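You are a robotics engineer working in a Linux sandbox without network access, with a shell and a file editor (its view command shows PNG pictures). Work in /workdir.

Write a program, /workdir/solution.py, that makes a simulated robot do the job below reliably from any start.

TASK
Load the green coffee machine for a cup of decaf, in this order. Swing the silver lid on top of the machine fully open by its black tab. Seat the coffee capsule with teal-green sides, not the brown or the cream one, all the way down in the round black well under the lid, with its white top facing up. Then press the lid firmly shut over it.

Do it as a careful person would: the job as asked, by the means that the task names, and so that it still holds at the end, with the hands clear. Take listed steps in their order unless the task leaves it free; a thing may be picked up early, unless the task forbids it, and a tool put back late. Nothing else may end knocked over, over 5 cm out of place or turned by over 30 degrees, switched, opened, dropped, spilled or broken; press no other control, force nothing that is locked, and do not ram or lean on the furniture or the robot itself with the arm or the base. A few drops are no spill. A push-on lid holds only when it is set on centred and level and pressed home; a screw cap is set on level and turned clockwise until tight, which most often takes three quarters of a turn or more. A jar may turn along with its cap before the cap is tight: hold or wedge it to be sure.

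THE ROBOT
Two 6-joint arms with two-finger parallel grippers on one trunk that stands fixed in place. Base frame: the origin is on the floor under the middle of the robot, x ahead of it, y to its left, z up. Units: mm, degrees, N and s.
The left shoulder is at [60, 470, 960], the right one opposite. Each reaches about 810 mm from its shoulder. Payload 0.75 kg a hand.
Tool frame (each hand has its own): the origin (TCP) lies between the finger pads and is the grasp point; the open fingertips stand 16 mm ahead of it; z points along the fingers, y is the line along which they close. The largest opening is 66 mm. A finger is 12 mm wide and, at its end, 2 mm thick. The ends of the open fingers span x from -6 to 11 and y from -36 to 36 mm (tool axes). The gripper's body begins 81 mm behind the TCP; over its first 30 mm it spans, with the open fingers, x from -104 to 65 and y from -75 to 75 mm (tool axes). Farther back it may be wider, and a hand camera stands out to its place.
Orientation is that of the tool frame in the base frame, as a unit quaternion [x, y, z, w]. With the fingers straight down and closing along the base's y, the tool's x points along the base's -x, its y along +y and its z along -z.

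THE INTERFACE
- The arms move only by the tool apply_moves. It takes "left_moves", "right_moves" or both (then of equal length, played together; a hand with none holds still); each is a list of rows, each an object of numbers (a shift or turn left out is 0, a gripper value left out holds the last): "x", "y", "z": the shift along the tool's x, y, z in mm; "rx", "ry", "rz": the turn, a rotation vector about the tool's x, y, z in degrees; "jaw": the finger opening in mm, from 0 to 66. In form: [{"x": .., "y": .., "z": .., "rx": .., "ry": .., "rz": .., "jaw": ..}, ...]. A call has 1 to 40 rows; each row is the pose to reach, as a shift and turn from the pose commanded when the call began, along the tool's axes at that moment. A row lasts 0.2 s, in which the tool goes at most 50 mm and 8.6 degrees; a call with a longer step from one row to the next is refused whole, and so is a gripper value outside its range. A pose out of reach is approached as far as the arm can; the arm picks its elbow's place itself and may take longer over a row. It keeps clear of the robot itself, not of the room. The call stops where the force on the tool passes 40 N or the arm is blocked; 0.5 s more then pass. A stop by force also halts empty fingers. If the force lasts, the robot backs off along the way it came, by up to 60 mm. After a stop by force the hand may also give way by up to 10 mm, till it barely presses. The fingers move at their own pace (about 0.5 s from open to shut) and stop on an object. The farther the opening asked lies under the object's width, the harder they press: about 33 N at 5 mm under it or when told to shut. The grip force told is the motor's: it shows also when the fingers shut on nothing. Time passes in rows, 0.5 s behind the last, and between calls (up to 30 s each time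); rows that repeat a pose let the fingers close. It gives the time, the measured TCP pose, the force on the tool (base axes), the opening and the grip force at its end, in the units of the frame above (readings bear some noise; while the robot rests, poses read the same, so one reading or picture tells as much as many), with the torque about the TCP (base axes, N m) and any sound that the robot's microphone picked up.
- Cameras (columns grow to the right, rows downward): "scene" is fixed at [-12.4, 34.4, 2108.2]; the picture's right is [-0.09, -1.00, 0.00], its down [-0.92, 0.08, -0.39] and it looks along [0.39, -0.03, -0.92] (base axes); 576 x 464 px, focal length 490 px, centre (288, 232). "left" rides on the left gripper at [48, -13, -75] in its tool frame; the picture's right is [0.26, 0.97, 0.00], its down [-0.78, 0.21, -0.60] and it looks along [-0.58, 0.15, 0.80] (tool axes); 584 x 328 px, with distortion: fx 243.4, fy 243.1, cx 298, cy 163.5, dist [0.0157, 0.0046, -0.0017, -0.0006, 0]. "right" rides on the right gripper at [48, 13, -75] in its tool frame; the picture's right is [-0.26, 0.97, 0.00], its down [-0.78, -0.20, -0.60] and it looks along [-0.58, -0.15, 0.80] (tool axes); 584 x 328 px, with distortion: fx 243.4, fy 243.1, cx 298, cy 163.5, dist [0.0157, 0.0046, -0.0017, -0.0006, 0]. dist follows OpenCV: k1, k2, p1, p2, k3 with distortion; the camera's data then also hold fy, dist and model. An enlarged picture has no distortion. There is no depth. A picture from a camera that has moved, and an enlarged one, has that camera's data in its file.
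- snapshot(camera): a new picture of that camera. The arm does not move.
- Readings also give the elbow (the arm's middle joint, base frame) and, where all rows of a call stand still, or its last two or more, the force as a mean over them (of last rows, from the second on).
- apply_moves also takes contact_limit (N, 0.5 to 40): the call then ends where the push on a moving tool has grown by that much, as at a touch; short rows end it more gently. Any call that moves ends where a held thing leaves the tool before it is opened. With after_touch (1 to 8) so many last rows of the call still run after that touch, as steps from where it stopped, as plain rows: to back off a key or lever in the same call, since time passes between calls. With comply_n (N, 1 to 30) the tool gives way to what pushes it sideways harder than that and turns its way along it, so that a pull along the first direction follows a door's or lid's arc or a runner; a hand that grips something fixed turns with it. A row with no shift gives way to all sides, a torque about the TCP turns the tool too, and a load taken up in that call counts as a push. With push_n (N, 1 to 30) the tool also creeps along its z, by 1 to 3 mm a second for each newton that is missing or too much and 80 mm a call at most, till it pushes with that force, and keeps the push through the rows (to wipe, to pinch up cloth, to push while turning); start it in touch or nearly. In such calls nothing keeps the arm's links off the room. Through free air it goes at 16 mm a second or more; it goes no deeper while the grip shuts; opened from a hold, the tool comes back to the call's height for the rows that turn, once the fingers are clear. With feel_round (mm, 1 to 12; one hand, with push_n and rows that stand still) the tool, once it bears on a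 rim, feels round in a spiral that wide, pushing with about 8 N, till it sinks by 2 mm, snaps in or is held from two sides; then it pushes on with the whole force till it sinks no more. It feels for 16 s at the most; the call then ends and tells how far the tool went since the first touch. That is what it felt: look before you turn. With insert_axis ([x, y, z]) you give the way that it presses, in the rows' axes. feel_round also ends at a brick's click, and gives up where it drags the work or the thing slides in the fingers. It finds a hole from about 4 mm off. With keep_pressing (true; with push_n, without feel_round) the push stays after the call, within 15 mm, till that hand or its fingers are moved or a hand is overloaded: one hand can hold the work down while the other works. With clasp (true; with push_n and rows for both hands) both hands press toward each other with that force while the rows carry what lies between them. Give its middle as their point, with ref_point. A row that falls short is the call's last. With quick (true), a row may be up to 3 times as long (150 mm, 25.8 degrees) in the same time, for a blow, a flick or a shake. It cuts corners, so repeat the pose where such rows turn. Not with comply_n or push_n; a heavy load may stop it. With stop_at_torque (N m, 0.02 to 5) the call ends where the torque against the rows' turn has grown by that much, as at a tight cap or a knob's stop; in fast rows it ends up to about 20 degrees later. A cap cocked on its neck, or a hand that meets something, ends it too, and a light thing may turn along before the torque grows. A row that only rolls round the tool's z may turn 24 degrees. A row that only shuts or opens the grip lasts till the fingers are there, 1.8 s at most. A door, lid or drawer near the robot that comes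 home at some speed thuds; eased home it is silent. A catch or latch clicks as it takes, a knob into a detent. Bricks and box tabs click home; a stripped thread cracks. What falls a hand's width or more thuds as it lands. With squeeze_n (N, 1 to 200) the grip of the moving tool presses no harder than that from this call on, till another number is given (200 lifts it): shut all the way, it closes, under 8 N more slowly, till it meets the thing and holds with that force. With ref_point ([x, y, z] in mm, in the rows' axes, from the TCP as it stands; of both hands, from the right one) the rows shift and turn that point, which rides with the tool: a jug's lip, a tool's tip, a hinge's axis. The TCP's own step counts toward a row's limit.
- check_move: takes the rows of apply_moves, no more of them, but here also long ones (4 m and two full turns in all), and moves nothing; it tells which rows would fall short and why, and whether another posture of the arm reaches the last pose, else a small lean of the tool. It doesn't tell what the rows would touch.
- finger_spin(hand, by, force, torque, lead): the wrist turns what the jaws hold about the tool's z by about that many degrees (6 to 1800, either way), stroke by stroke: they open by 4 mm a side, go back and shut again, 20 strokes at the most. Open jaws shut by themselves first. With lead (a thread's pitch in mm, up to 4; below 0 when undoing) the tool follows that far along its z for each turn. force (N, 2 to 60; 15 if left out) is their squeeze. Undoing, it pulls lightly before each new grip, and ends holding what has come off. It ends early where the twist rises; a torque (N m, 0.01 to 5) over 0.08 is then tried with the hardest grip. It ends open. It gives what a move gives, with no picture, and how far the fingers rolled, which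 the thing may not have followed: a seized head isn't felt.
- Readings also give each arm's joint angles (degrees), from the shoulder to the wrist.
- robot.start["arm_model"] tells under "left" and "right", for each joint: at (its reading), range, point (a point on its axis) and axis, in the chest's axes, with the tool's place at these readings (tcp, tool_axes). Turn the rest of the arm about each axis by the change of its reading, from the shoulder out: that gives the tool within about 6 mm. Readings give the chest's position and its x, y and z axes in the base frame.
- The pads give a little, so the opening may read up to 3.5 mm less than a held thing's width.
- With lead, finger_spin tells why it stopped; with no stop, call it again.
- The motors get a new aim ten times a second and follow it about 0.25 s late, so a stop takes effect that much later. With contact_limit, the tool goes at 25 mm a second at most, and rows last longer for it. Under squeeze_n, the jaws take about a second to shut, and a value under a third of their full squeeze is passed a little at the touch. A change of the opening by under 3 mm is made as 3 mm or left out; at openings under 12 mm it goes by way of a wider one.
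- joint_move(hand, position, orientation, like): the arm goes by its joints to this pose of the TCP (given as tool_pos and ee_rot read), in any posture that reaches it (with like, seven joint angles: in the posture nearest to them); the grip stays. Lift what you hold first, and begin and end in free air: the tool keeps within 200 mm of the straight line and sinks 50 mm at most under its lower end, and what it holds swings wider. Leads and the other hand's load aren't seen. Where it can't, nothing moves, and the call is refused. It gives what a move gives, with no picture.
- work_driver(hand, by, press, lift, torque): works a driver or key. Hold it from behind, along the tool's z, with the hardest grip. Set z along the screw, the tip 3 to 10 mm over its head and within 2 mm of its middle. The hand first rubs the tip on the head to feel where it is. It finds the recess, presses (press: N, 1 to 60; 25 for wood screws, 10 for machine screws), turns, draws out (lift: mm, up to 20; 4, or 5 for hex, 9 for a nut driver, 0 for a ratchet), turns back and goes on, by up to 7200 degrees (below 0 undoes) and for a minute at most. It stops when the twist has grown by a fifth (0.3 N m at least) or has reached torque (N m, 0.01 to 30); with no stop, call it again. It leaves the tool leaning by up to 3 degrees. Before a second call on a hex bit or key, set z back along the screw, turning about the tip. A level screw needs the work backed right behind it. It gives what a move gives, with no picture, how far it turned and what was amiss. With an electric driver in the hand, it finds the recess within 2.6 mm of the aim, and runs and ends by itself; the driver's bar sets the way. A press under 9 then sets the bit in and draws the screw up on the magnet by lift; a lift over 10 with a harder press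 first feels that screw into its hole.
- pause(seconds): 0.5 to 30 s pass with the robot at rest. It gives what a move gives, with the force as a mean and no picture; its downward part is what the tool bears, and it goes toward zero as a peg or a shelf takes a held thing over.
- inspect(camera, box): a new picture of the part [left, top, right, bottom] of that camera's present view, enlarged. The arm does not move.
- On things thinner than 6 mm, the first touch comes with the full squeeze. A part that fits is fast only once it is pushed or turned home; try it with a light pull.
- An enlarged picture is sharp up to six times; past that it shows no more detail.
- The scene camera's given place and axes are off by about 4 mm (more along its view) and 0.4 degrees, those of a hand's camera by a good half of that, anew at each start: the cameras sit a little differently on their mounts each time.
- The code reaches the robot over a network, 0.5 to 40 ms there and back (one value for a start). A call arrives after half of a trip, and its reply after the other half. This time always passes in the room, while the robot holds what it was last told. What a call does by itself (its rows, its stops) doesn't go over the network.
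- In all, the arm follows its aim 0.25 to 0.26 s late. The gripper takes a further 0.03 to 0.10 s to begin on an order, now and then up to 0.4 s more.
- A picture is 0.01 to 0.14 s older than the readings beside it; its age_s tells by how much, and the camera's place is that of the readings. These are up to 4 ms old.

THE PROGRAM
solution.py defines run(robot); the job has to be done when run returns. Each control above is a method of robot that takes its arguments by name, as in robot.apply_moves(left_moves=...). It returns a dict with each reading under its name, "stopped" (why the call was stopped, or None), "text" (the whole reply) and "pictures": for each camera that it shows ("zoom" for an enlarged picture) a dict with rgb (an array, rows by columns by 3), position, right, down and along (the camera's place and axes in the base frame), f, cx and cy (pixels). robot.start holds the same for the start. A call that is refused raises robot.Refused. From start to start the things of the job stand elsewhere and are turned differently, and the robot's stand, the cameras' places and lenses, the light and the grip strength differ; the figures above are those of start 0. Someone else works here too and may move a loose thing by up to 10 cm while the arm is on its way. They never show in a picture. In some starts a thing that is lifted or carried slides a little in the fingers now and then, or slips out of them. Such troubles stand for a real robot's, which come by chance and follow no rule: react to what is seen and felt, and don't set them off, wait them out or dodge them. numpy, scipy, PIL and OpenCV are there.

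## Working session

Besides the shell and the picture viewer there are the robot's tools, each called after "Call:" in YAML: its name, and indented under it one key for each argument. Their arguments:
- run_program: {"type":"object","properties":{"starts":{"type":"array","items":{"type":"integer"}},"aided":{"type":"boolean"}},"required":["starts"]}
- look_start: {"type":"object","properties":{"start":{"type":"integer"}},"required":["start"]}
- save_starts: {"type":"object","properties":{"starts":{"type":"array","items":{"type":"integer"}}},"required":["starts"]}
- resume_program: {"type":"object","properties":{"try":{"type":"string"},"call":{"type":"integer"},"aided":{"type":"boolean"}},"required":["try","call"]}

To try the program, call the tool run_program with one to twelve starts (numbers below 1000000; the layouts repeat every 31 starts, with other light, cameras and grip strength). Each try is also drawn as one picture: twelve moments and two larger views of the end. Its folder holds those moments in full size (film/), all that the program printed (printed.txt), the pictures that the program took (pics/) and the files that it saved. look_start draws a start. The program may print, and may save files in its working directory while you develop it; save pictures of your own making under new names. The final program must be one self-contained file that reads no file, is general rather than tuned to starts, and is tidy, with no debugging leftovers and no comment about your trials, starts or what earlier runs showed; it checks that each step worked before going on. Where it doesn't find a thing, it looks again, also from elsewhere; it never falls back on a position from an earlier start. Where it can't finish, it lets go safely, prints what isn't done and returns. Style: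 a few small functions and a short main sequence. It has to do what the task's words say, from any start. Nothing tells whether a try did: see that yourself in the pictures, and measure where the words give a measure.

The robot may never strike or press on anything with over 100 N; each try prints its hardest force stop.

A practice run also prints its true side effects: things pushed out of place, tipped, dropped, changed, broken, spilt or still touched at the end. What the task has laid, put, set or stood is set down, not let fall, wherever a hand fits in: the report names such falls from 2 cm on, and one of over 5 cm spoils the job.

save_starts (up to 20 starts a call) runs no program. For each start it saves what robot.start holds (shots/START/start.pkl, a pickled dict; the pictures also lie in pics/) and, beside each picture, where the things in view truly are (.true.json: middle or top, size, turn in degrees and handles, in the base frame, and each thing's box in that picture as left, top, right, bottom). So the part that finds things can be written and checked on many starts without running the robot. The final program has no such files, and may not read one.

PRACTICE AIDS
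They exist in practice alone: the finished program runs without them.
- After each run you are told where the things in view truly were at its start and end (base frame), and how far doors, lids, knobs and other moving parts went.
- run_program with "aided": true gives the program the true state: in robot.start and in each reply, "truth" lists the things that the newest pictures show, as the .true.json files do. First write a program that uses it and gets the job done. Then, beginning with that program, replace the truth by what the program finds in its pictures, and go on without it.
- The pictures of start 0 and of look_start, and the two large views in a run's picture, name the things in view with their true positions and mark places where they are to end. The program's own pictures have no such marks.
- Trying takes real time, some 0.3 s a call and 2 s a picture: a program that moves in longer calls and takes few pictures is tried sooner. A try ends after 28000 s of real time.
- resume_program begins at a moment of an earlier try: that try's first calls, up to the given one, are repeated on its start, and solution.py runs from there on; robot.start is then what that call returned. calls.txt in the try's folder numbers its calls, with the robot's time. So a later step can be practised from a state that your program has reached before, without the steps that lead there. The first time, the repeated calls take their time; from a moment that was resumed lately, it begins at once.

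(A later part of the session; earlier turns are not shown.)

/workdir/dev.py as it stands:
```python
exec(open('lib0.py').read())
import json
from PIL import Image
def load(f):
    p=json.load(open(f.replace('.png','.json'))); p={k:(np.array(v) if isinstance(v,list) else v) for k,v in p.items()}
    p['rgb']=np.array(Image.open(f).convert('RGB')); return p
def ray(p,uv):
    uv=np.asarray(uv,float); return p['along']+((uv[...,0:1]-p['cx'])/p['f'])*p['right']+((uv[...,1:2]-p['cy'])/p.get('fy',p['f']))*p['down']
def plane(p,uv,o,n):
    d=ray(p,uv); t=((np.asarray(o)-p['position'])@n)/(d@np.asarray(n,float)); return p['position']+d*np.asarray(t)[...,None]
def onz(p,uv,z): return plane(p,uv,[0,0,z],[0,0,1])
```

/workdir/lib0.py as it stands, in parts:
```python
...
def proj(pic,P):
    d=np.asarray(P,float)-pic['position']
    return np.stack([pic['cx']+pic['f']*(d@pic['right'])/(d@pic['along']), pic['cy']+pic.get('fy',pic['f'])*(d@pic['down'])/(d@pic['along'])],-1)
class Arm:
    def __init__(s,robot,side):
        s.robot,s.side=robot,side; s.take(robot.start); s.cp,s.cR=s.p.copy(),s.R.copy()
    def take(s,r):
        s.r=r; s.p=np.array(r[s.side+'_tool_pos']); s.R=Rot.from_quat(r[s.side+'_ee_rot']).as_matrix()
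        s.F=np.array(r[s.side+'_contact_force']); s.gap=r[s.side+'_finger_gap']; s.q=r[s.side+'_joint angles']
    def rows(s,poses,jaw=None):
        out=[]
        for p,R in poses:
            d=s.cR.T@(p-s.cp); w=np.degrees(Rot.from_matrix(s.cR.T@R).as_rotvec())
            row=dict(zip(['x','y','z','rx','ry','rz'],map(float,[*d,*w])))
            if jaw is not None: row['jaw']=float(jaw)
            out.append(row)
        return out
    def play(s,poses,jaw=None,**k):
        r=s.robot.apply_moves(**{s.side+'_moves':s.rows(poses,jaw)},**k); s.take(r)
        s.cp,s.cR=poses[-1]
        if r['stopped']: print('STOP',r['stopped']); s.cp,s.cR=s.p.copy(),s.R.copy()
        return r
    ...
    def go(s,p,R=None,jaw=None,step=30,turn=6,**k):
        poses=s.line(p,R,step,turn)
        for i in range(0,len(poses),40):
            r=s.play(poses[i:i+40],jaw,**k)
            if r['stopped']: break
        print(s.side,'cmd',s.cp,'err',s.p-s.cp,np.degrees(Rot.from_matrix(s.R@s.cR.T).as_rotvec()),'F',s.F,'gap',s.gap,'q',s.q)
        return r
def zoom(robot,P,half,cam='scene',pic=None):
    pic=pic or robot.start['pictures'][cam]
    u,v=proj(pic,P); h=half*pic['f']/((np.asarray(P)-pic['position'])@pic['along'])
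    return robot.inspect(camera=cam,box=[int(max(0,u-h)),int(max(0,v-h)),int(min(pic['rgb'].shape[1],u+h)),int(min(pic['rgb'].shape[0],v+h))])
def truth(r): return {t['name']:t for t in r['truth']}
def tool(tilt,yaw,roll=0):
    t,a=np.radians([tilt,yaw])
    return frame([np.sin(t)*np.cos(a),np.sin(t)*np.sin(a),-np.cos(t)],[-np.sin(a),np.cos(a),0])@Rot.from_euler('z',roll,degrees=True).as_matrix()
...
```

Call:
run_program:
  starts: [0]
  aided: true

```text
start 0: the program ran to its end; ended at 22 s after 30 calls; force stops 0; side effects: none; picture: runs/006_start0/film.png
truly, at the start (base frame, mm): coffee machine lid middle [440.0, 101.0, 1173.0], turned to -0.0 degrees (shut 0.0, open 100.0); decaf coffee capsule middle [354.0, -266.0, 948.0], turned 43.0 degrees; coffee machine capsule well top [440.0, 105.0, 1136.0], turned 0.0 degrees; coffee machine plug middle [340.0, 373.0, 1026.0], turned 0.0 degrees; coffee machine cord middle [356.0, 327.0, 951.0]; coffee machine small cup key middle [410.0, 220.0, 1138.0], slid to -0.0 (shut 0.0, open 2.0); coffee machine large cup key middle [470.0, 220.0, 1138.0], slid to -0.0 (shut 0.0, open 2.0); coffee machine middle [497.0, 155.0, 1052.0], turned 0.0 degrees; coffee machine tank middle [568.0, 220.0, 1034.0], turned 0.0 degrees; milk frother plug middle [680.0, 373.0, 1026.0], turned 0.0 degrees
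truly, at the end (base frame, mm): coffee machine lid middle [440.0, 101.0, 1173.0], turned to 0.0 degrees (shut 0.0, open 100.0); decaf coffee capsule middle [354.0, -266.0, 948.0], turned 43.0 degrees; coffee machine capsule well top [440.0, 105.0, 1136.0], turned 0.0 degrees; coffee machine small cup key middle [410.0, 220.0, 1138.0], slid to -0.0 (shut 0.0, open 2.0); coffee machine large cup key middle [470.0, 220.0, 1138.0], slid to -0.0 (shut 0.0, open 2.0); coffee machine middle [498.0, 155.0, 1052.0], turned 0.0 degrees; coffee machine tank middle [568.0, 220.0, 1034.0], turned 0.0 degrees; mild coffee capsule middle [555.0, -12.0, 948.0], turned 180.0 degrees; coffee machine plug middle [340.0, 373.0, 1026.0], turned 0.0 degrees; strong coffee capsule middle [600.0, 0.0, 948.0], turned 180.0 degrees; coffee machine cord middle [356.0, 326.0, 951.0]; stirring spoon middle [480.0, -110.0, 940.0], turned -165.0 degrees; wrapped shortbread middle [570.0, -130.0, 943.0], turned -150.0 degrees; milk jug middle [710.0, -10.0, 986.0], turned -30.0 degrees; milk frother plug middle [680.0, 373.0, 1026.0], turned 0.0 degrees; frother jug middle [784.0, 220.0, 1033.0], turned 0.0 degrees
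truly, parts that move: coffee machine lid turns from 0 (shut) to 100 (open) degrees: -0 at the start, -0 to 5.7 on the way, 0 at the end; coffee machine small cup key slides from 0 (shut) to 2 (open) mm: -0 at the start, -0 to -0 on the way, -0 at the end; coffee machine large cup key slides from 0 (shut) to 2 (open) mm: -0 at the start, -0 to -0 on the way, -0 at the end
left cmd [ 290.  400. 1230.] err [ 1.7 -0.9 -1.3] [0.1 0.5 0.4] F [ 6.7  1.3 11. ] gap 66.0 q [13.9, -39.0, 0.0, 98.5, 3.8, 81.3, -5.0]
left cmd [ 310.  105. 1226.] err [-1.6  0.5 -3.9] [ 0.9 -0.2 -0.4] F [-1.2 13.  -9.2] gap 66.0 q [78.3, 3.9, 0.0, 73.3, -58.2, 86.5, 72.1]
left cmd [ 350.   60. 1186.] err [-3.3  1.2 -2.7] [ 1.2 -0.3 -0.2] F [-5.5 15.  -8.2] gap 66.0 q [74.6, 13.7, 0.0, 67.7, -57.9, 81.5, 73.5]
left cmd [ 374.5   52.7 1159. ] err [-3.5 -0.8  0.7] [-0.1  0.1 -0.1] F [-1.7 -2.1  5.1] gap 0.0 q [74.2, 14.9, 0.0, 79.4, -75.5, 73.5, 90.1]
left cmd [ 421.5   52.7 1159. ] err [-2.5  1.  -3.8] [ 0.6 -0.1 -0.1] F [-7.8 14.8 -5.5] gap 0.0 q [68.3, 17.9, 0.0, 76.0, -75.5, 68.1, 87.5]
0 err [-1.5 -0.6 -8.4] F [-6.7 16.3 -7.1] lid 5.7 [] ['stopped', 'text', 'time', 'chest position', 'chest axes', 'truth', 'pictures']
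10 err [-1.1 -2.7 -5.1] F [-5.9 14.3 -7.4] lid 0.0 ['heard: click'] ['stopped', 'text', 'time', 'chest position', 'chest axes', 'heard', 'truth', 'pictures']
30 err [  1.  -10.5 -21.3] F [-0.3  0.8 -7.3] lid 0.0 [] ['stopped', 'text', 'time', 'chest position', 'chest axes', 'truth', 'pictures']
60 err [  0.6 -11.6 -14.8] F [  6.7 -18.3   7.7] lid 0.0 [] ['stopped', 'text', 'time', 'chest position', 'chest axes', 'truth', 'pictures']
85 err [  1.9 -10.7 -12.9] F [  6.2 -16.6   7.6] lid 0.0 [] ['stopped', 'text', 'time', 'chest position', 'chest axes', 'truth', 'pictures']
93 err [  2.   -9.2 -12.3] F [  6.  -16.8   8.5] lid 0.0 [] ['stopped', 'text', 'time', 'chest position', 'chest axes', 'truth', 'pictures']
98 err [  1.2 -10.2 -11.3] F [  5.  -15.1   8.1] lid 0.0 [] ['stopped', 'text', 'time', 'chest position', 'chest axes', 'truth', 'pictures']
left cmd [ 364.5  137.7 1271.8] err [  2.3  -9.  -10.3] [ 1.8  0.3 -0.2] F [  4.6 -12.8   5.4] gap 0.0 q [71.6, 1.2, 0.0, 78.1, -71.0, 75.7, 72.6]
0.0
left cmd [ 330.  105. 1221.] err [-0.1  0.8 -1. ] [ 0.5 -0.7  0.1] F [ -2.3  15.4 -11.1] gap 66.0 q [74.0, 6.2, 0.0, 68.2, -52.8, 86.5, 67.7]
left cmd [ 400.  100. 1201.] err [-4.8 -0.9 -1.7] [ 0.8 -0.3  0.2] F [-7.8 13.8 -9.1] gap 36.0 q [65.4, 11.6, 0.0, 64.6, -49.9, 79.2, 63.7]
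```

```bash
cd /workdir; cat runs/006_start0/calls.txt | tr '\n' ';'; ls runs/006_start0/pics | grep png | tr '\n' ' '; cat > t3.py <<'E'
exec(open('dev.py').read())
import glob
out=[]
for f in sorted(glob.glob('runs/006_start0/pics/*scene.png'))[1:7]:
    p=load(f); u,v=proj(p,[430,80,1180]).astype(int); out.append(cv2.resize(p['rgb'][v-45:v+45,u-55:u+55],None,fx=4,fy=4,interpolation=cv2.INTER_CUBIC))
z=load('runs/006_start0/pics/007_zoom.png')['rgb']
M=np.vstack([np.hstack(out[:3]),np.hstack(out[3:])]); 
Image.fromarray(np.hstack([M,np.vstack([z,np.zeros((720-464,576,3),np.uint8)])])).save('v/a.png')
E
python3 t3.py
```

```text
1 2.2 s apply_moves;2 4.8 s apply_moves;3 5.9 s apply_moves;4 5.9 s snapshot;5 7.0 s apply_moves;6 8.5 s apply_moves;7 8.5 s inspect;8 9.6 s apply_moves;9 9.6 s snapshot;10 10.8 s apply_moves;11 10.8 s snapshot;12 12.5 s apply_moves;13 12.5 s snapshot;14 14.6 s apply_moves;15 14.6 s snapshot;16 16.5 s apply_moves;17 16.5 s snapshot;18 17.6 s apply_moves;19 17.6 s snapshot;20 18.6 s apply_moves;21 18.6 s snapshot;22 19.7 s apply_moves;23 19.7 s snapshot;24 21.0 s apply_moves;25 21.0 s inspect;26 21.0 s snapshot;27 22.1 s apply_moves;28 22.1 s snapshot;29 22.1 s inspect;30 22.2 s inspect;000_left.png 000_right.png 000_scene.png 005_left.png 008_zoom.png 010_scene.png 012_scene.png 014_scene.png 016_scene.png 018_scene.png 020_scene.png 022_scene.png 024_scene.png 026_zoom.png 027_left.png 029_left.png 030_zoom.png 031_zoom.png Traceback (most recent call last):
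  File "/workdir/t3.py", line 6, in <module>
    z=load('runs/006_start0/pics/007_zoom.png')['rgb']
      ~~~~^^^^^^^^^^^^^^^^^^^^^^^^^^^^^^^^^^^^^
  File "<string>", line 5, in load
FileNotFoundError: [Errno 2] No such file or directory: 'runs/006_start0/pics/007_zoom.json'
```

View /workdir/v/a.png

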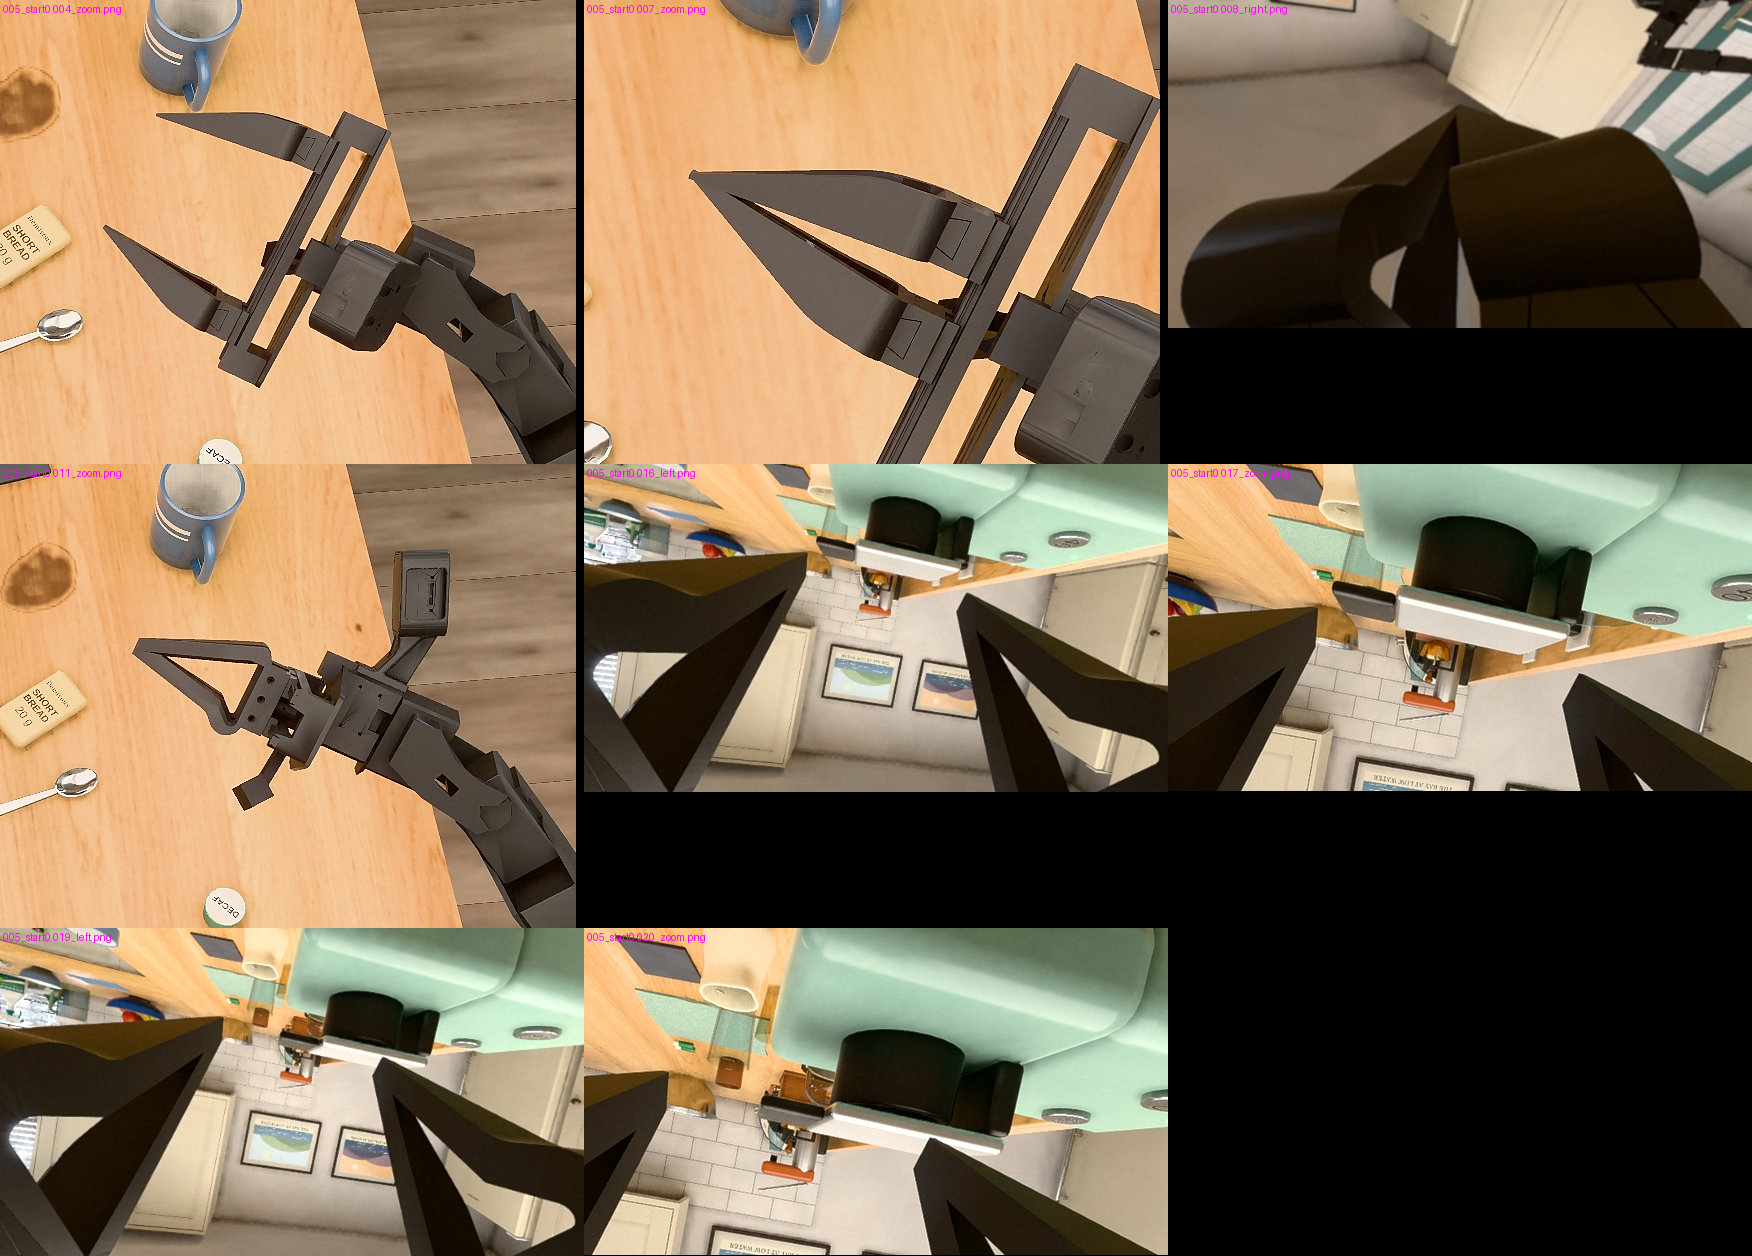

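```bash
cd /workdir; sed -i 's/007_zoom/008_zoom/' t3.py; python3 t3.py && echo ok
```

```text
ok
```

View /workdir/v/a.png

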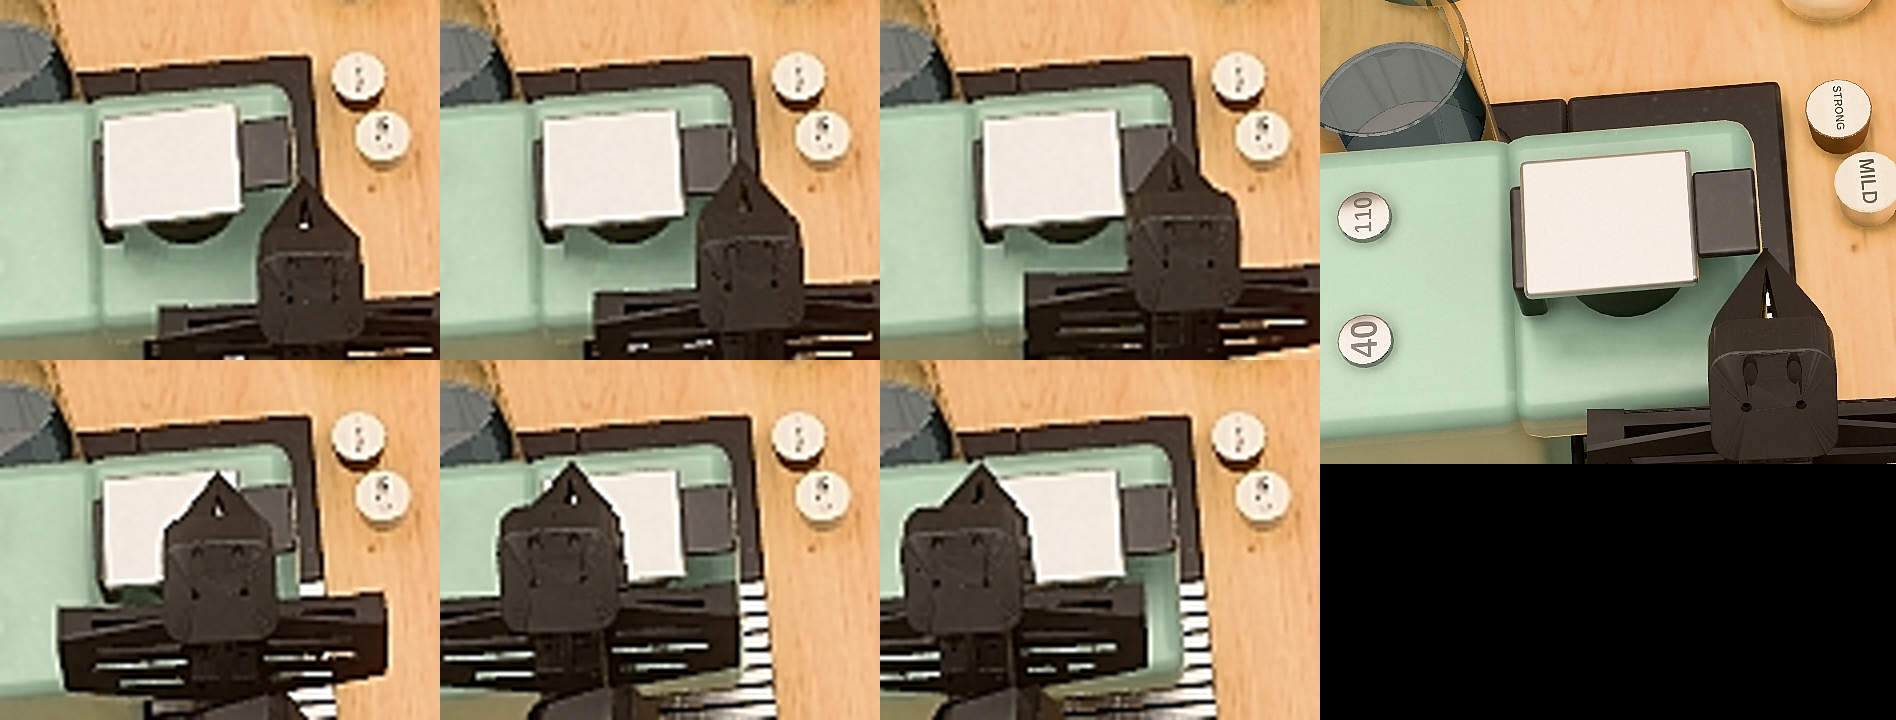

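```bash
cd /workdir; cat > fit0.py <<'E'
from scipy.spatial import ConvexHull
from scipy.ndimage import map_coordinates
import itertools
def box(x,y,z,r=0.):
    P=np.array(list(itertools.product(*[(a+r,b-r) for a,b in (x,y,z)])),float)
    if not r: return P
    D=np.array([d for d in itertools.product((-1,-.45,0,.45,1),repeat=3) if max(map(abs,d))==1]); D/=np.linalg.norm(D,axis=1)[:,None]
    return np.where(D>0,P.max(0),P.min(0))+r*D
def drum(r,z0,z1):
    a=np.linspace(0,2*np.pi,40,endpoint=False)
    return np.array([[r*np.cos(t),r*np.sin(t),z] for z in (z0,z1) for t in a])
DIM=dict(rr=26.5,rh=31,px=23,py0=33,py1=43,ph=32,lx=31,ly0=-36,ly1=36,lz0=33,lz1=41,tx=20,ty0=-62,tz0=34,tz1=42,hx=68,hy0=-63,hy1=175,hz=-50,hr=12)
PIV=np.array([0,41,37.])
def machine(a=0,D=DIM):
    sw=lambda P:(P-PIV)@Rot.from_euler('x',-a,degrees=True).as_matrix().T+PIV
    return [('black',drum(D['rr'],0,D['rh'])),('black',box((-D['px'],D['px']),(D['py0'],D['py1']),(-2,D['ph']),2)),
            ('silver',sw(box((-D['lx'],D['lx']),(D['ly0'],D['ly1']),(D['lz0'],D['lz1']),1.5))),
            ('black',sw(box((-D['tx'],D['tx']),(D['ty0'],D['ly0']+2),(D['tz0'],D['tz1']),2))),
            ('green',box((-D['hx'],D['hx']),(D['hy0'],D['hy1']),(D['hz'],0),D['hr']))]
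def fingers(p,R,gap,m=3):
    out=[]
    for s in (-1,1):
        P=[(x,s*(gap/2+y),z) for z,xs,ys in ((17+m,(-5-m,8+m),(-m,2+m)),(-33,(-25-m,22+m),(-m,25+m)),(-55,(-31-m,29+m),(-m,28+m))) for x in xs for y in ys]
        out.append(('hand',np.array(P)@R.T+p))
    return out
def first_hit(solids,o,d):
    T=[]
    for _,P in solids:
        E=ConvexHull(P).equations; nd=d@E[:,:3].T; t=-(E[:,:3]@o+E[:,3])/np.where(abs(nd)<1e-9,1e-9,nd)
        tin=np.where(nd<0,t,0).max(1); tout=np.where(nd>=0,t,np.inf).min(1); T.append(np.where(tin<tout,tin,np.inf))
    T=np.array(T); return np.where(np.isfinite(T.min(0)),T.argmin(0),-1)
def outline(pic,solids,n=500):
    """visible outline points: 3D point, picture normal, colour inside, colour outside"""
    names=np.array([c for c,_ in solids]+['none']); h,w=pic['rgb'].shape[:2]; rows=[]
    for k,(c,P) in enumerate(solids):
        if c=='hand': continue
        P=P[(P-pic['position'])@pic['along']>10]
        uv=proj(pic,P); V=ConvexHull(uv).vertices; W=np.roll(V,-1); s=np.r_[0,np.cumsum(np.linalg.norm(uv[W]-uv[V],axis=1))]
        at=np.arange(0,s[-1],4.); i=np.searchsorted(s,at,'right')-1; t=((at-s[i])/(s[i+1]-s[i]))[:,None]
        X=P[V[i]]*(1-t)+P[W[i]]*t; e=uv[W[i]]-uv[V[i]]; N=np.c_[e[:,1],-e[:,0]]/np.linalg.norm(e,axis=1)[:,None]; x=proj(pic,X)
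        ok=(x>3).all(1)&(x<[w-4,h-4]).all(1); rows.append((X[ok],N[ok],x[ok],np.full(ok.sum(),k)))
    X,N,x,K=map(np.concatenate,zip(*rows))
    a,b=(first_hit(solids,pic['position'],ray(pic,x+s*N)) for s in (-2,2))
    ok=(a==K)&(names[a]!=names[b])&(names[b]!='hand')
    return X[ok],N[ok],names[a][ok],names[b][ok],K[ok]
def channels(rgb):
    c=cv2.GaussianBlur(rgb.astype(np.float32),(0,0),1.0); L=c.mean(2)
    return {'black':-np.sqrt(L+2)/6,'green':4*(c[...,1]-c[...,0])/(c[...,1]+c[...,0]+40)}
def cue(inside,outside):
    """which channel falls (sign +1) or rises outward across an edge"""
    if inside=='black': return 'black',1
    if outside=='black': return 'black',-1
    if inside=='green': return 'green',1
    if outside=='green': return 'green',-1
    return None,0
def profiles(ch,x,N,ins,outs,reach):
    s=np.arange(-reach-1,reach+2.); G=np.zeros((len(x),len(s)-2)); U=x[:,None]+s[None,:,None]*N[:,None]
    C=[cue(a,b) for a,b in zip(ins,outs)]; sg=np.array([c[1] for c in C])
    for name,im in ch.items():
        m=np.array([c[0]==name for c in C]); v=map_coordinates(im,[U[m,:,1]-.5,U[m,:,0]-.5],order=1,mode='nearest'); G[m]=(v[:,:-2]-v[:,2:])*sg[m,None]
    return s[1:-1],G
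def edges(ch,x,N,ins,outs,reach):
    s,G=profiles(ch,x,N,ins,outs,reach); i=(np.minimum(G,.25)+.2*G)*np.exp(-.5*(s/reach)**2); i=i.argmax(1).clip(1,len(s)-2); k=np.arange(len(x))
    a,b,c=G[k,i-1],G[k,i],G[k,i+1]; off=np.clip(.5*(a-c)/np.minimum(a-2*b+c,-1e-6),-1,1)
    return s[i]+off,np.clip(b/.15,0,1)*(b>.04)
def place(solids,p,R): return [(c,P@R.T+p) for c,P in solids]
def fit(pic,model,p,R,hand=(),sp=15,sr=(5,5,5),coarse=0,reaches=(16,12,8,6,4,4,3),dbg=None):
    ch=channels(pic['rgb']); p=np.array(p,float); p0,R0=p.copy(),R.copy(); prior=1/np.r_[[sp]*3,np.radians(sr)]
    if coarse:
        X,N,ins,outs,K=outline(pic,place(model,p,R)+list(hand)); x=proj(pic,X); S=np.zeros((2*coarse+1,)*2)
        g={n:[np.pad(np.clip(v,-.08,.08),coarse+1) for v in np.gradient(cv2.GaussianBlur(im,(0,0),3))] for n,im in ch.items()}
        for (u,v),n,a,b in zip(x.astype(int),N,ins,outs):
            c,sg=cue(a,b)
            if c: S-=sg*(n[0]*g[c][1][v+1:v+2+2*coarse,u+1:u+2+2*coarse]+n[1]*g[c][0][v+1:v+2+2*coarse,u+1:u+2+2*coarse])
        dv,du=np.array(np.unravel_index(S.argmax(),S.shape))-coarse; z=(p-pic['position'])@pic['along']; p=p+(du*pic['right']+dv*pic['down'])*z/pic['f']
    for reach in reaches:
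        X,N,ins,outs,K=outline(pic,place(model,p,R)+list(hand)); x=proj(pic,X); d,w=edges(ch,x,N,ins,outs,reach)
        w=w*np.where(ins=='green',.5,1)
        J=np.array([((proj(pic,X+.01*m)-x)*N).sum(1)/.01 for m in [*np.eye(3),*(np.cross(a,X-p)/100 for a in np.eye(3))]]).T*[1,1,1,100,100,100]
        e0=np.r_[p0-p,Rot.from_matrix(R0@R.T).as_rotvec()]; dx=np.zeros(6)
        for _ in range(5):
            ww=w/(1+((d-J@dx)/(reach/3))**2)/9
            H=J.T@(J*ww[:,None])+np.diag(prior**2); dx=np.linalg.solve(H,J.T@(ww*d)+prior**2*e0)
        p=p+dx[:3]; R=Rot.from_rotvec(dx[3:]).as_matrix()@R
    use=np.array([cue(a,b)[1]!=0 for a,b in zip(ins,outs)]); good=(w>0)&(abs(d-J@dx)<2)
    if dbg is not None:
        im=cv2.resize(pic['rgb'],None,fx=2,fy=2,interpolation=cv2.INTER_CUBIC)
        for c,P in hand:
            P=P[(P-pic['position'])@pic['along']>3]; cv2.polylines(im,[cv2.convexHull((proj(pic,P)*2).astype(np.int32))],True,(0,128,255),1)
        for q,g,u in zip(x,good,use): cv2.circle(im,tuple((q*2).astype(int)),1,(0,255,0) if g else (255,0,0) if u else (255,255,0),-1)
        dbg.append(im)
    return p,R,good[use].mean(),dict(X=X,N=N,d=d,w=w,K=K,sd=np.sqrt(np.diag(np.linalg.inv(H))))
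def undist(p):
    if 'dist' not in p: return p
    K=np.array([[p['f'],0,p['cx']-.5],[0,p['fy'],p['cy']-.5],[0,0,1]]); q=dict(p); q['rgb']=cv2.undistort(p['rgb'],K,np.array(p['dist'])); del q['dist']; return q
def hand_pose(p,side='left'):
    s=1 if side=='left' else -1
    M=np.array([[.258*s,.966,0],[-.78,.207*s,-.595],[-.575,.153*s,.803]]); U,_,V=np.linalg.svd(np.array([p['right'],p['down'],p['along']]).T@M); R=U@V
    return p['position']-R@[48,-13*s,-75],R
E
cat > t4.py <<'E'
exec(open('dev.py').read()); exec(open('fit0.py').read())
W=np.array([440,105,1136.]); dbg=[]
for f,gap in [('005_start0/pics/016_left',66),('005_start0/pics/017_zoom',66),('005_start0/pics/019_left',66),('005_start0/pics/020_zoom',66),('006_start0/pics/005_left',66),('006_start0/pics/027_left',66),('006_start0/pics/029_left',36)]:
    p=undist(load(f'runs/{f}.png')); tp,tR=hand_pose(p)
    q,R,g,i=fit(p,machine(),W,np.eye(3),fingers(tp,tR,gap),coarse=int(p['f']/4),dbg=dbg)
    print(f,'tcp true-read',R.T@(tp-q)+W-tp,'rot',np.degrees(Rot.from_matrix(R.T).as_rotvec()),round(g,2),i['sd']*[1,1,1,57,57,57])
p=load('runs/004_start0/pics/001_zoom.png'); q,R,g,i=fit(p,machine(),W,np.eye(3),sr=(.4,.4,5),coarse=60,dbg=dbg); print(q-W,g)
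Image.fromarray(np.vstack([dbg[1][:500],dbg[3][:500]])).save('v/a.png')
E
python3 t4.py
```

```text
005_start0/pics/016_left tcp true-read [  2.7 -14.2   6.7] rot [ 1.8 -1.5  1.5] 0.71 [1.9 0.7 0.8 0.3 0.7 1.4]
005_start0/pics/017_zoom tcp true-read [ -1.1 -14.1   5.3] rot [ 0.6 -3.6  1.8] 0.66 [0.9 0.3 0.3 0.3 0.4 0.8]
005_start0/pics/019_left tcp true-read [-0.8 -8.8  6.9] rot [ 1.  -2.  -1.4] 0.75 [1.5 0.9 0.5 0.3 0.7 1.2]
005_start0/pics/020_zoom tcp true-read [ 1.3 -8.4  6. ] rot [ 1.1 -2.5 -0.9] 0.66 [0.7 0.4 0.3 0.2 0.4 0.9]
006_start0/pics/005_left tcp true-read [-1.9 -6.9  7.7] rot [ 0.8 -2.1 -2.8] 0.8 [1.6 1.1 0.5 0.3 0.7 1.4]
006_start0/pics/027_left tcp true-read [  2.5 -14.3   7.5] rot [ 1.8 -1.5  1.1] 0.72 [1.7 0.6 0.9 0.3 0.6 1.2]
006_start0/pics/029_left tcp true-read [ -3.4 -13.7   6.6] rot [ 1.9 -1.9  0.2] 0.78 [0.9 0.5 0.4 0.2 0.5 0.7]
[-4.1 -1.3 13.1] 0.6314779270633397
```

View /workdir/v/a.png

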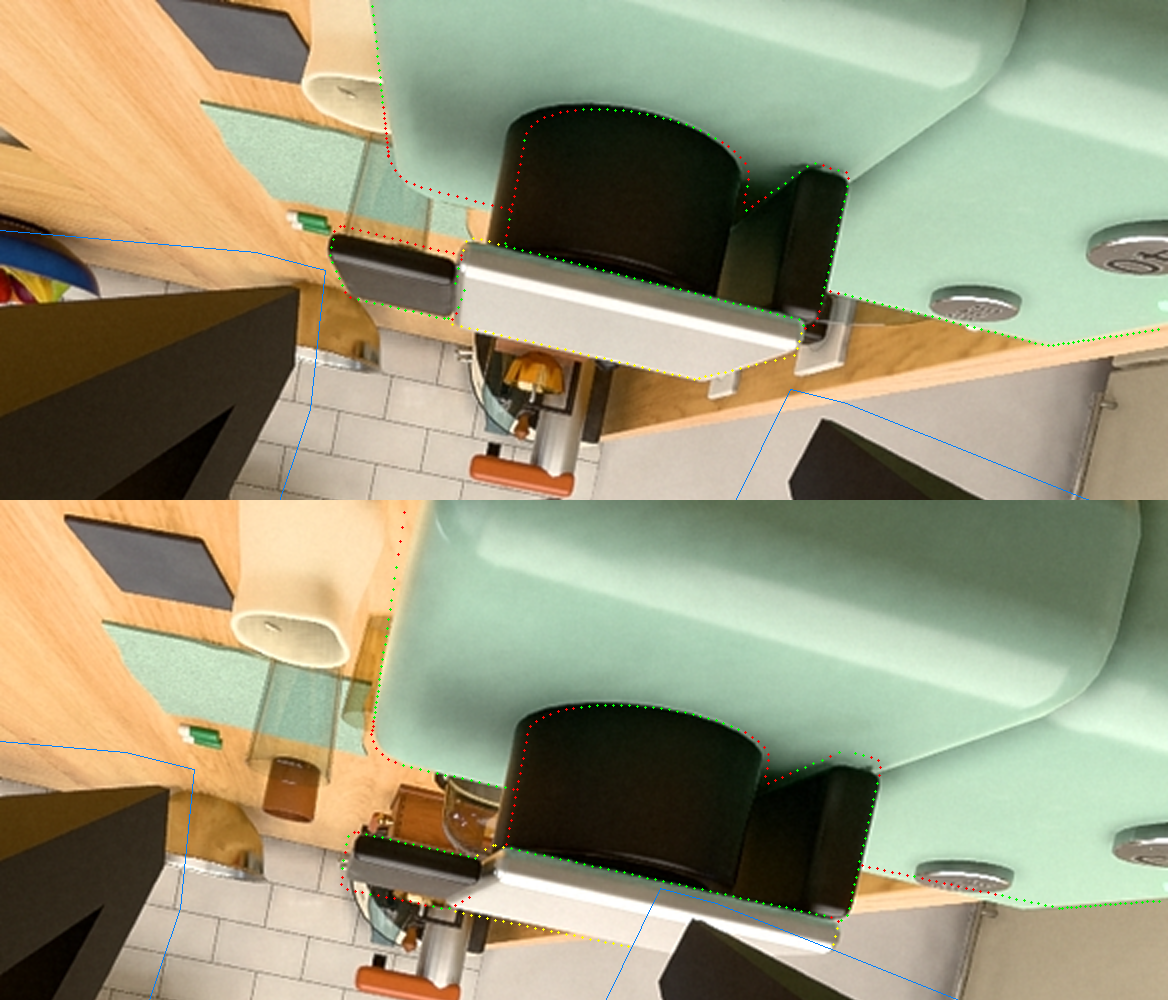

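```bash
cd /workdir; cat > bundle.py <<'E'
exec(open('dev.py').read()); exec(open('fit0.py').read())
def bundle(items,D,free,iters=6,model=machine):
    """items: dict(pic,hand,p,R,a,sr)"""
    D=dict(D); D0=dict(D)
    for it in range(iters):
        n=len(free); H=np.eye(n)/9; b=np.array([(D0[k]-D[k])/9 for k in free]); gs=[]
        for t in items:
            pic=t['pic']; M=model(t['a'],D)
            p,R,g,i=fit(pic,M,t['p'],t['R'],t['hand'],sr=t.get('sr',(5,5,5)),sp=30,coarse=0 if it else int(pic['f']/4 if pic['f']<1000 else 60),reaches=(16,12,8,6,5) if it<2 else (6,5,4))
            t['p'],t['R']=p,R; gs.append(g)
            X,N,ins,outs,K=outline(pic,place(M,p,R)+list(t['hand'])); x=proj(pic,X); d,w=edges(channels(pic['rgb']),x,N,ins,outs,10 if it<3 else 5)
            w=w/(1+(d/(3 if it<3 else 1.2))**2)/4
            J=np.array([((proj(pic,X+.01*m)-x)*N).sum(1)/.01 for m in [*np.eye(3),*(np.cross(a,X-p)/100 for a in np.eye(3))]]).T
            def sup(M):
                o=np.zeros(len(x))
                for k,(c,P) in enumerate(place(M,p,R)):
                    P=P[(P-pic['position'])@pic['along']>10]; m=K==k; o[m]=(N[m]@proj(pic,P).T).max(1)
                return o
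            s0=sup(M); Jd=np.array([(sup(model(t['a'],{**D,k:D[k]+.05}))-s0)/.05 for k in free]).T
            A=J.T@(J*w[:,None])+np.diag(np.r_[[1/900]*3,1/(np.radians(t.get('sr',(5,5,5)))*100)**2]); B=J.T@(Jd*w[:,None]); Ai=np.linalg.inv(A)
            H+=Jd.T@(Jd*w[:,None])-B.T@Ai@B; b+=Jd.T@(w*d)-B.T@Ai@(J.T@(w*d))
        dx=np.linalg.solve(H,b)
        for k,v in zip(free,dx): D[k]+=v
        print(it,np.round(np.mean(gs),2),{k:round(float(D[k]),1) for k in free})
    return D
E
cat > t5.py <<'E'
exec(open('bundle.py').read())
W=np.array([440,105,1136.]); items=[]
for f,gap in [('005_start0/pics/016_left',66),('005_start0/pics/017_zoom',66),('005_start0/pics/019_left',66),('005_start0/pics/020_zoom',66),('006_start0/pics/005_left',66),('006_start0/pics/027_left',66),('006_start0/pics/029_left',36),('006_start0/pics/030_zoom',36)]:
    p=undist(load(f'runs/{f}.png')); tp,tR=hand_pose(p); items.append(dict(pic=p,hand=fingers(tp,tR,gap),p=W,R=np.eye(3),a=0,f=f,tp=tp))
items.append(dict(pic=load('runs/004_start0/pics/001_zoom.png'),hand=[],p=W,R=np.eye(3),a=0,sr=(.4,.4,2),f='scene',tp=W))
D=dict(DIM,py0=36,py1=46,ly0=-33,ly1=40,ty0=-59,hy0=-60)
D=bundle(items,D,[k for k in D if k not in('hz','rh','lx')],iters=8)
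dbg=[]
for t in items:
    q,R,g,i=fit(t['pic'],machine(0,D),t['p'],t['R'],t['hand'],sr=t.get('sr',(5,5,5)),reaches=(4,3),dbg=dbg); tp=t['tp']
    print(t['f'],'tcp true-read',R.T@(tp-q)+W-tp,'rot',np.degrees(Rot.from_matrix(R.T).as_rotvec()),round(g,2))
Image.fromarray(np.vstack([dbg[1][:400],dbg[-1][150:928,:1152].repeat(1,0)[:, np.r_[0:1152,[0]*16]]])).save('v/a.png')
E
python3 t5.py
```

```text
0 0.76 {'rr': 27.5, 'px': 23.3, 'py0': 37.5, 'py1': 46.8, 'ph': 31.4, 'ly0': -33.3, 'ly1': 39.8, 'lz0': 33.0, 'lz1': 41.3, 'tx': 19.7, 'ty0': -59.3, 'tz0': 34.5, 'tz1': 40.8, 'hx': 69.0, 'hy0': -58.4, 'hy1': 176.4, 'hr': 11.5}
1 0.88 {'rr': 27.6, 'px': 23.3, 'py0': 37.5, 'py1': 46.7, 'ph': 30.6, 'ly0': -32.6, 'ly1': 39.5, 'lz0': 33.0, 'lz1': 41.1, 'tx': 19.8, 'ty0': -59.4, 'tz0': 34.6, 'tz1': 40.2, 'hx': 68.9, 'hy0': -58.4, 'hy1': 175.8, 'hr': 10.8}
2 0.89 {'rr': 27.5, 'px': 23.2, 'py0': 37.5, 'py1': 46.7, 'ph': 30.1, 'ly0': -32.4, 'ly1': 39.3, 'lz0': 33.0, 'lz1': 40.9, 'tx': 19.8, 'ty0': -59.3, 'tz0': 34.5, 'tz1': 40.1, 'hx': 68.9, 'hy0': -58.2, 'hy1': 175.4, 'hr': 10.7}
3 0.89 {'rr': 27.5, 'px': 23.2, 'py0': 37.5, 'py1': 46.5, 'ph': 30.0, 'ly0': -32.4, 'ly1': 39.1, 'lz0': 33.0, 'lz1': 40.8, 'tx': 19.8, 'ty0': -59.0, 'tz0': 34.5, 'tz1': 40.1, 'hx': 68.8, 'hy0': -58.2, 'hy1': 174.7, 'hr': 10.7}
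4 0.89 {'rr': 27.4, 'px': 23.2, 'py0': 37.5, 'py1': 46.4, 'ph': 29.8, 'ly0': -32.3, 'ly1': 39.0, 'lz0': 33.0, 'lz1': 40.7, 'tx': 19.7, 'ty0': -58.9, 'tz0': 34.5, 'tz1': 40.1, 'hx': 68.7, 'hy0': -58.2, 'hy1': 174.2, 'hr': 10.6}
5 0.89 {'rr': 27.4, 'px': 23.2, 'py0': 37.5, 'py1': 46.4, 'ph': 29.7, 'ly0': -32.3, 'ly1': 39.0, 'lz0': 33.0, 'lz1': 40.6, 'tx': 19.7, 'ty0': -58.9, 'tz0': 34.5, 'tz1': 40.1, 'hx': 68.8, 'hy0': -58.2, 'hy1': 173.9, 'hr': 10.6}
6 0.89 {'rr': 27.4, 'px': 23.2, 'py0': 37.5, 'py1': 46.4, 'ph': 29.5, 'ly0': -32.3, 'ly1': 39.0, 'lz0': 33.0, 'lz1': 40.6, 'tx': 19.7, 'ty0': -58.9, 'tz0': 34.5, 'tz1': 40.1, 'hx': 68.8, 'hy0': -58.2, 'hy1': 173.8, 'hr': 10.6}
7 0.89 {'rr': 27.4, 'px': 23.2, 'py0': 37.5, 'py1': 46.4, 'ph': 29.4, 'ly0': -32.3, 'ly1': 39.0, 'lz0': 33.0, 'lz1': 40.5, 'tx': 19.7, 'ty0': -58.9, 'tz0': 34.5, 'tz1': 40.1, 'hx': 68.8, 'hy0': -58.2, 'hy1': 173.7, 'hr': 10.7}
005_start0/pics/016_left tcp true-read [-1.3 -8.   7. ] rot [ 1.1 -2.2 -0.4] 0.87
005_start0/pics/017_zoom tcp true-read [-0.5 -7.7  6.3] rot [ 0.9 -2.6 -0.3] 0.9
005_start0/pics/019_left tcp true-read [-1.6 -8.2  7. ] rot [ 0.7 -2.4 -0.2] 0.93
005_start0/pics/020_zoom tcp true-read [ 0.1 -8.1  6.5] rot [ 0.8 -2.5  0.1] 0.91
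006_start0/pics/005_left tcp true-read [ -1.4 -11.    7.5] rot [ 0.7 -2.5  0.6] 0.89
006_start0/pics/027_left tcp true-read [-1.3 -8.3  7.3] rot [ 0.9 -2.3 -0.3] 0.91
006_start0/pics/029_left tcp true-read [-2.2 -7.9  5.9] rot [ 1.3 -2.8 -0.2] 0.93
006_start0/pics/030_zoom tcp true-read [-1.7 -7.6  5.8] rot [ 1.2 -2.9 -0.2] 0.91
scene tcp true-read [  5.2   4.7 -15.2] rot [ 0.2 -0.  -0.2] 0.8
```

View /workdir/v/a.png

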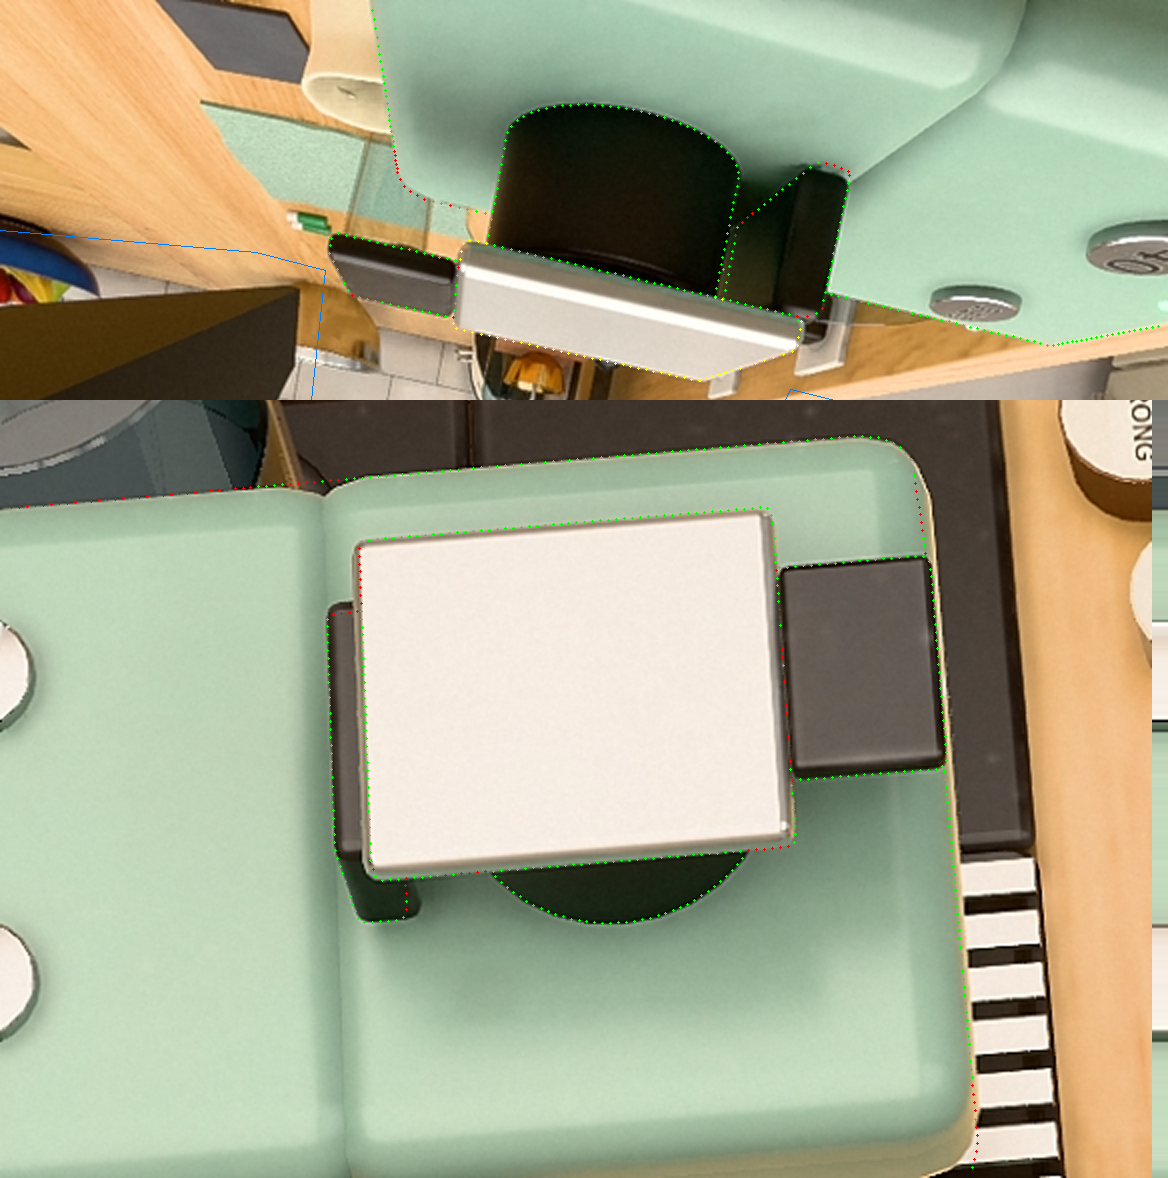

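```bash
cd /workdir; python3 - <<'E'
s=open('fit0.py').read()
import re
s=re.sub(r"DIM=dict\(.*\)\n","DIM=dict(rr=28,rh=32,px=24,py0=37,py1=47,ph=31,lx=31.7,ly0=-33,ly1=40,lz0=33.3,lz1=41.2,tx=20,ty0=-60,tz0=35,tz1=41,hx=70,hy0=-60,hy1=175,hz=-50,hr=11)\n",s,1)
open('fit0.py','w').write(s)
s=open('lib0.py').read()
s=s.replace("        s.cp,s.cR=poses[-1]\n","        s.cp,s.cR=poses[-1]; LOG.append((s.side,s.cp,s.cR,s.p,s.R,s.F,s.q,r[s.side+'_torque']))\n").replace("class Arm:","LOG=[]\nclass Arm:")
s=s.replace("**k):\n        poses=s.line","quiet=False,**k):\n        poses=s.line").replace("        print(s.side,'cmd'","        if not quiet: print(s.side,'cmd'")
open('lib0.py','w').write(s)
E
cat > e4.py <<'E'
def lidnow(robot):
    r=robot.snapshot(camera='scene'); return truth(r)['coffee machine lid']['now']
def run(robot):
    T=truth(robot.start)
    W0=np.array(T['coffee machine capsule well']['top']); W=W0-[-1.5,-9,7]
    L=Arm(robot,'left')
    L.go([290,400,1230],tool(40,-20),quiet=True)
    F=tool(75,0); z=F[:,2]
    L.go(W+[-130,0,90],tool(60,0),quiet=True)
    piv=W+[0,41,37]
    def tip(a,r=90,x=2): return piv+[x,-r*np.cos(np.radians(a)),r*np.sin(np.radians(a))]-16*z
    L.go(tip(-11,x=-50),F,jaw=0)
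    L.go(tip(-11),F,jaw=0,step=10)
    off=L.cp-L.p
    for a0,a1 in [(-11,0),(0,10),(10,30),(30,50),(50,70),(70,85),(85,93),(93,98)]:
        r=L.play([(tip(a)+off,F) for a in np.linspace(a0,a1,int((a1-a0)/4)+2)[1:]]); 
        print(a1,'err',L.p-tip(a1),'F',L.F,'lid',lidnow(robot),r.get('heard')); off=L.cp-L.p
    L.go(tip(85,x=-60)+off); print(lidnow(robot))
    L.go(W+[-110,0,85],tool(55,0),jaw=66)
    zoom(robot,W0+[0,0,30],80)
    robot.inspect(camera='left',box=[0,0,584,328])
    L.go(W+[-60,-15,90],tool(45,0))
    robot.inspect(camera='left',box=[120,0,500,213])
    L.go(W+[-45,-5,65],tool(55,0),jaw=36)
    robot.inspect(camera='left',box=[120,0,500,213])
    L.go(W+[-70,-20,80],tool(55,0),jaw=36)
    for ax in range(3):
        for d in [4]*3+[-2]*11+[2]*10:
            L.play([(L.cp+np.eye(3)[ax]*d,L.cR)])
    pickle.dump(LOG,open('log.pkl','wb'))
E
cat lib0.py e4.py > solution.py
```

```text
<stdin>:3: DeprecationWarning: 'count' is passed as positional argument
```

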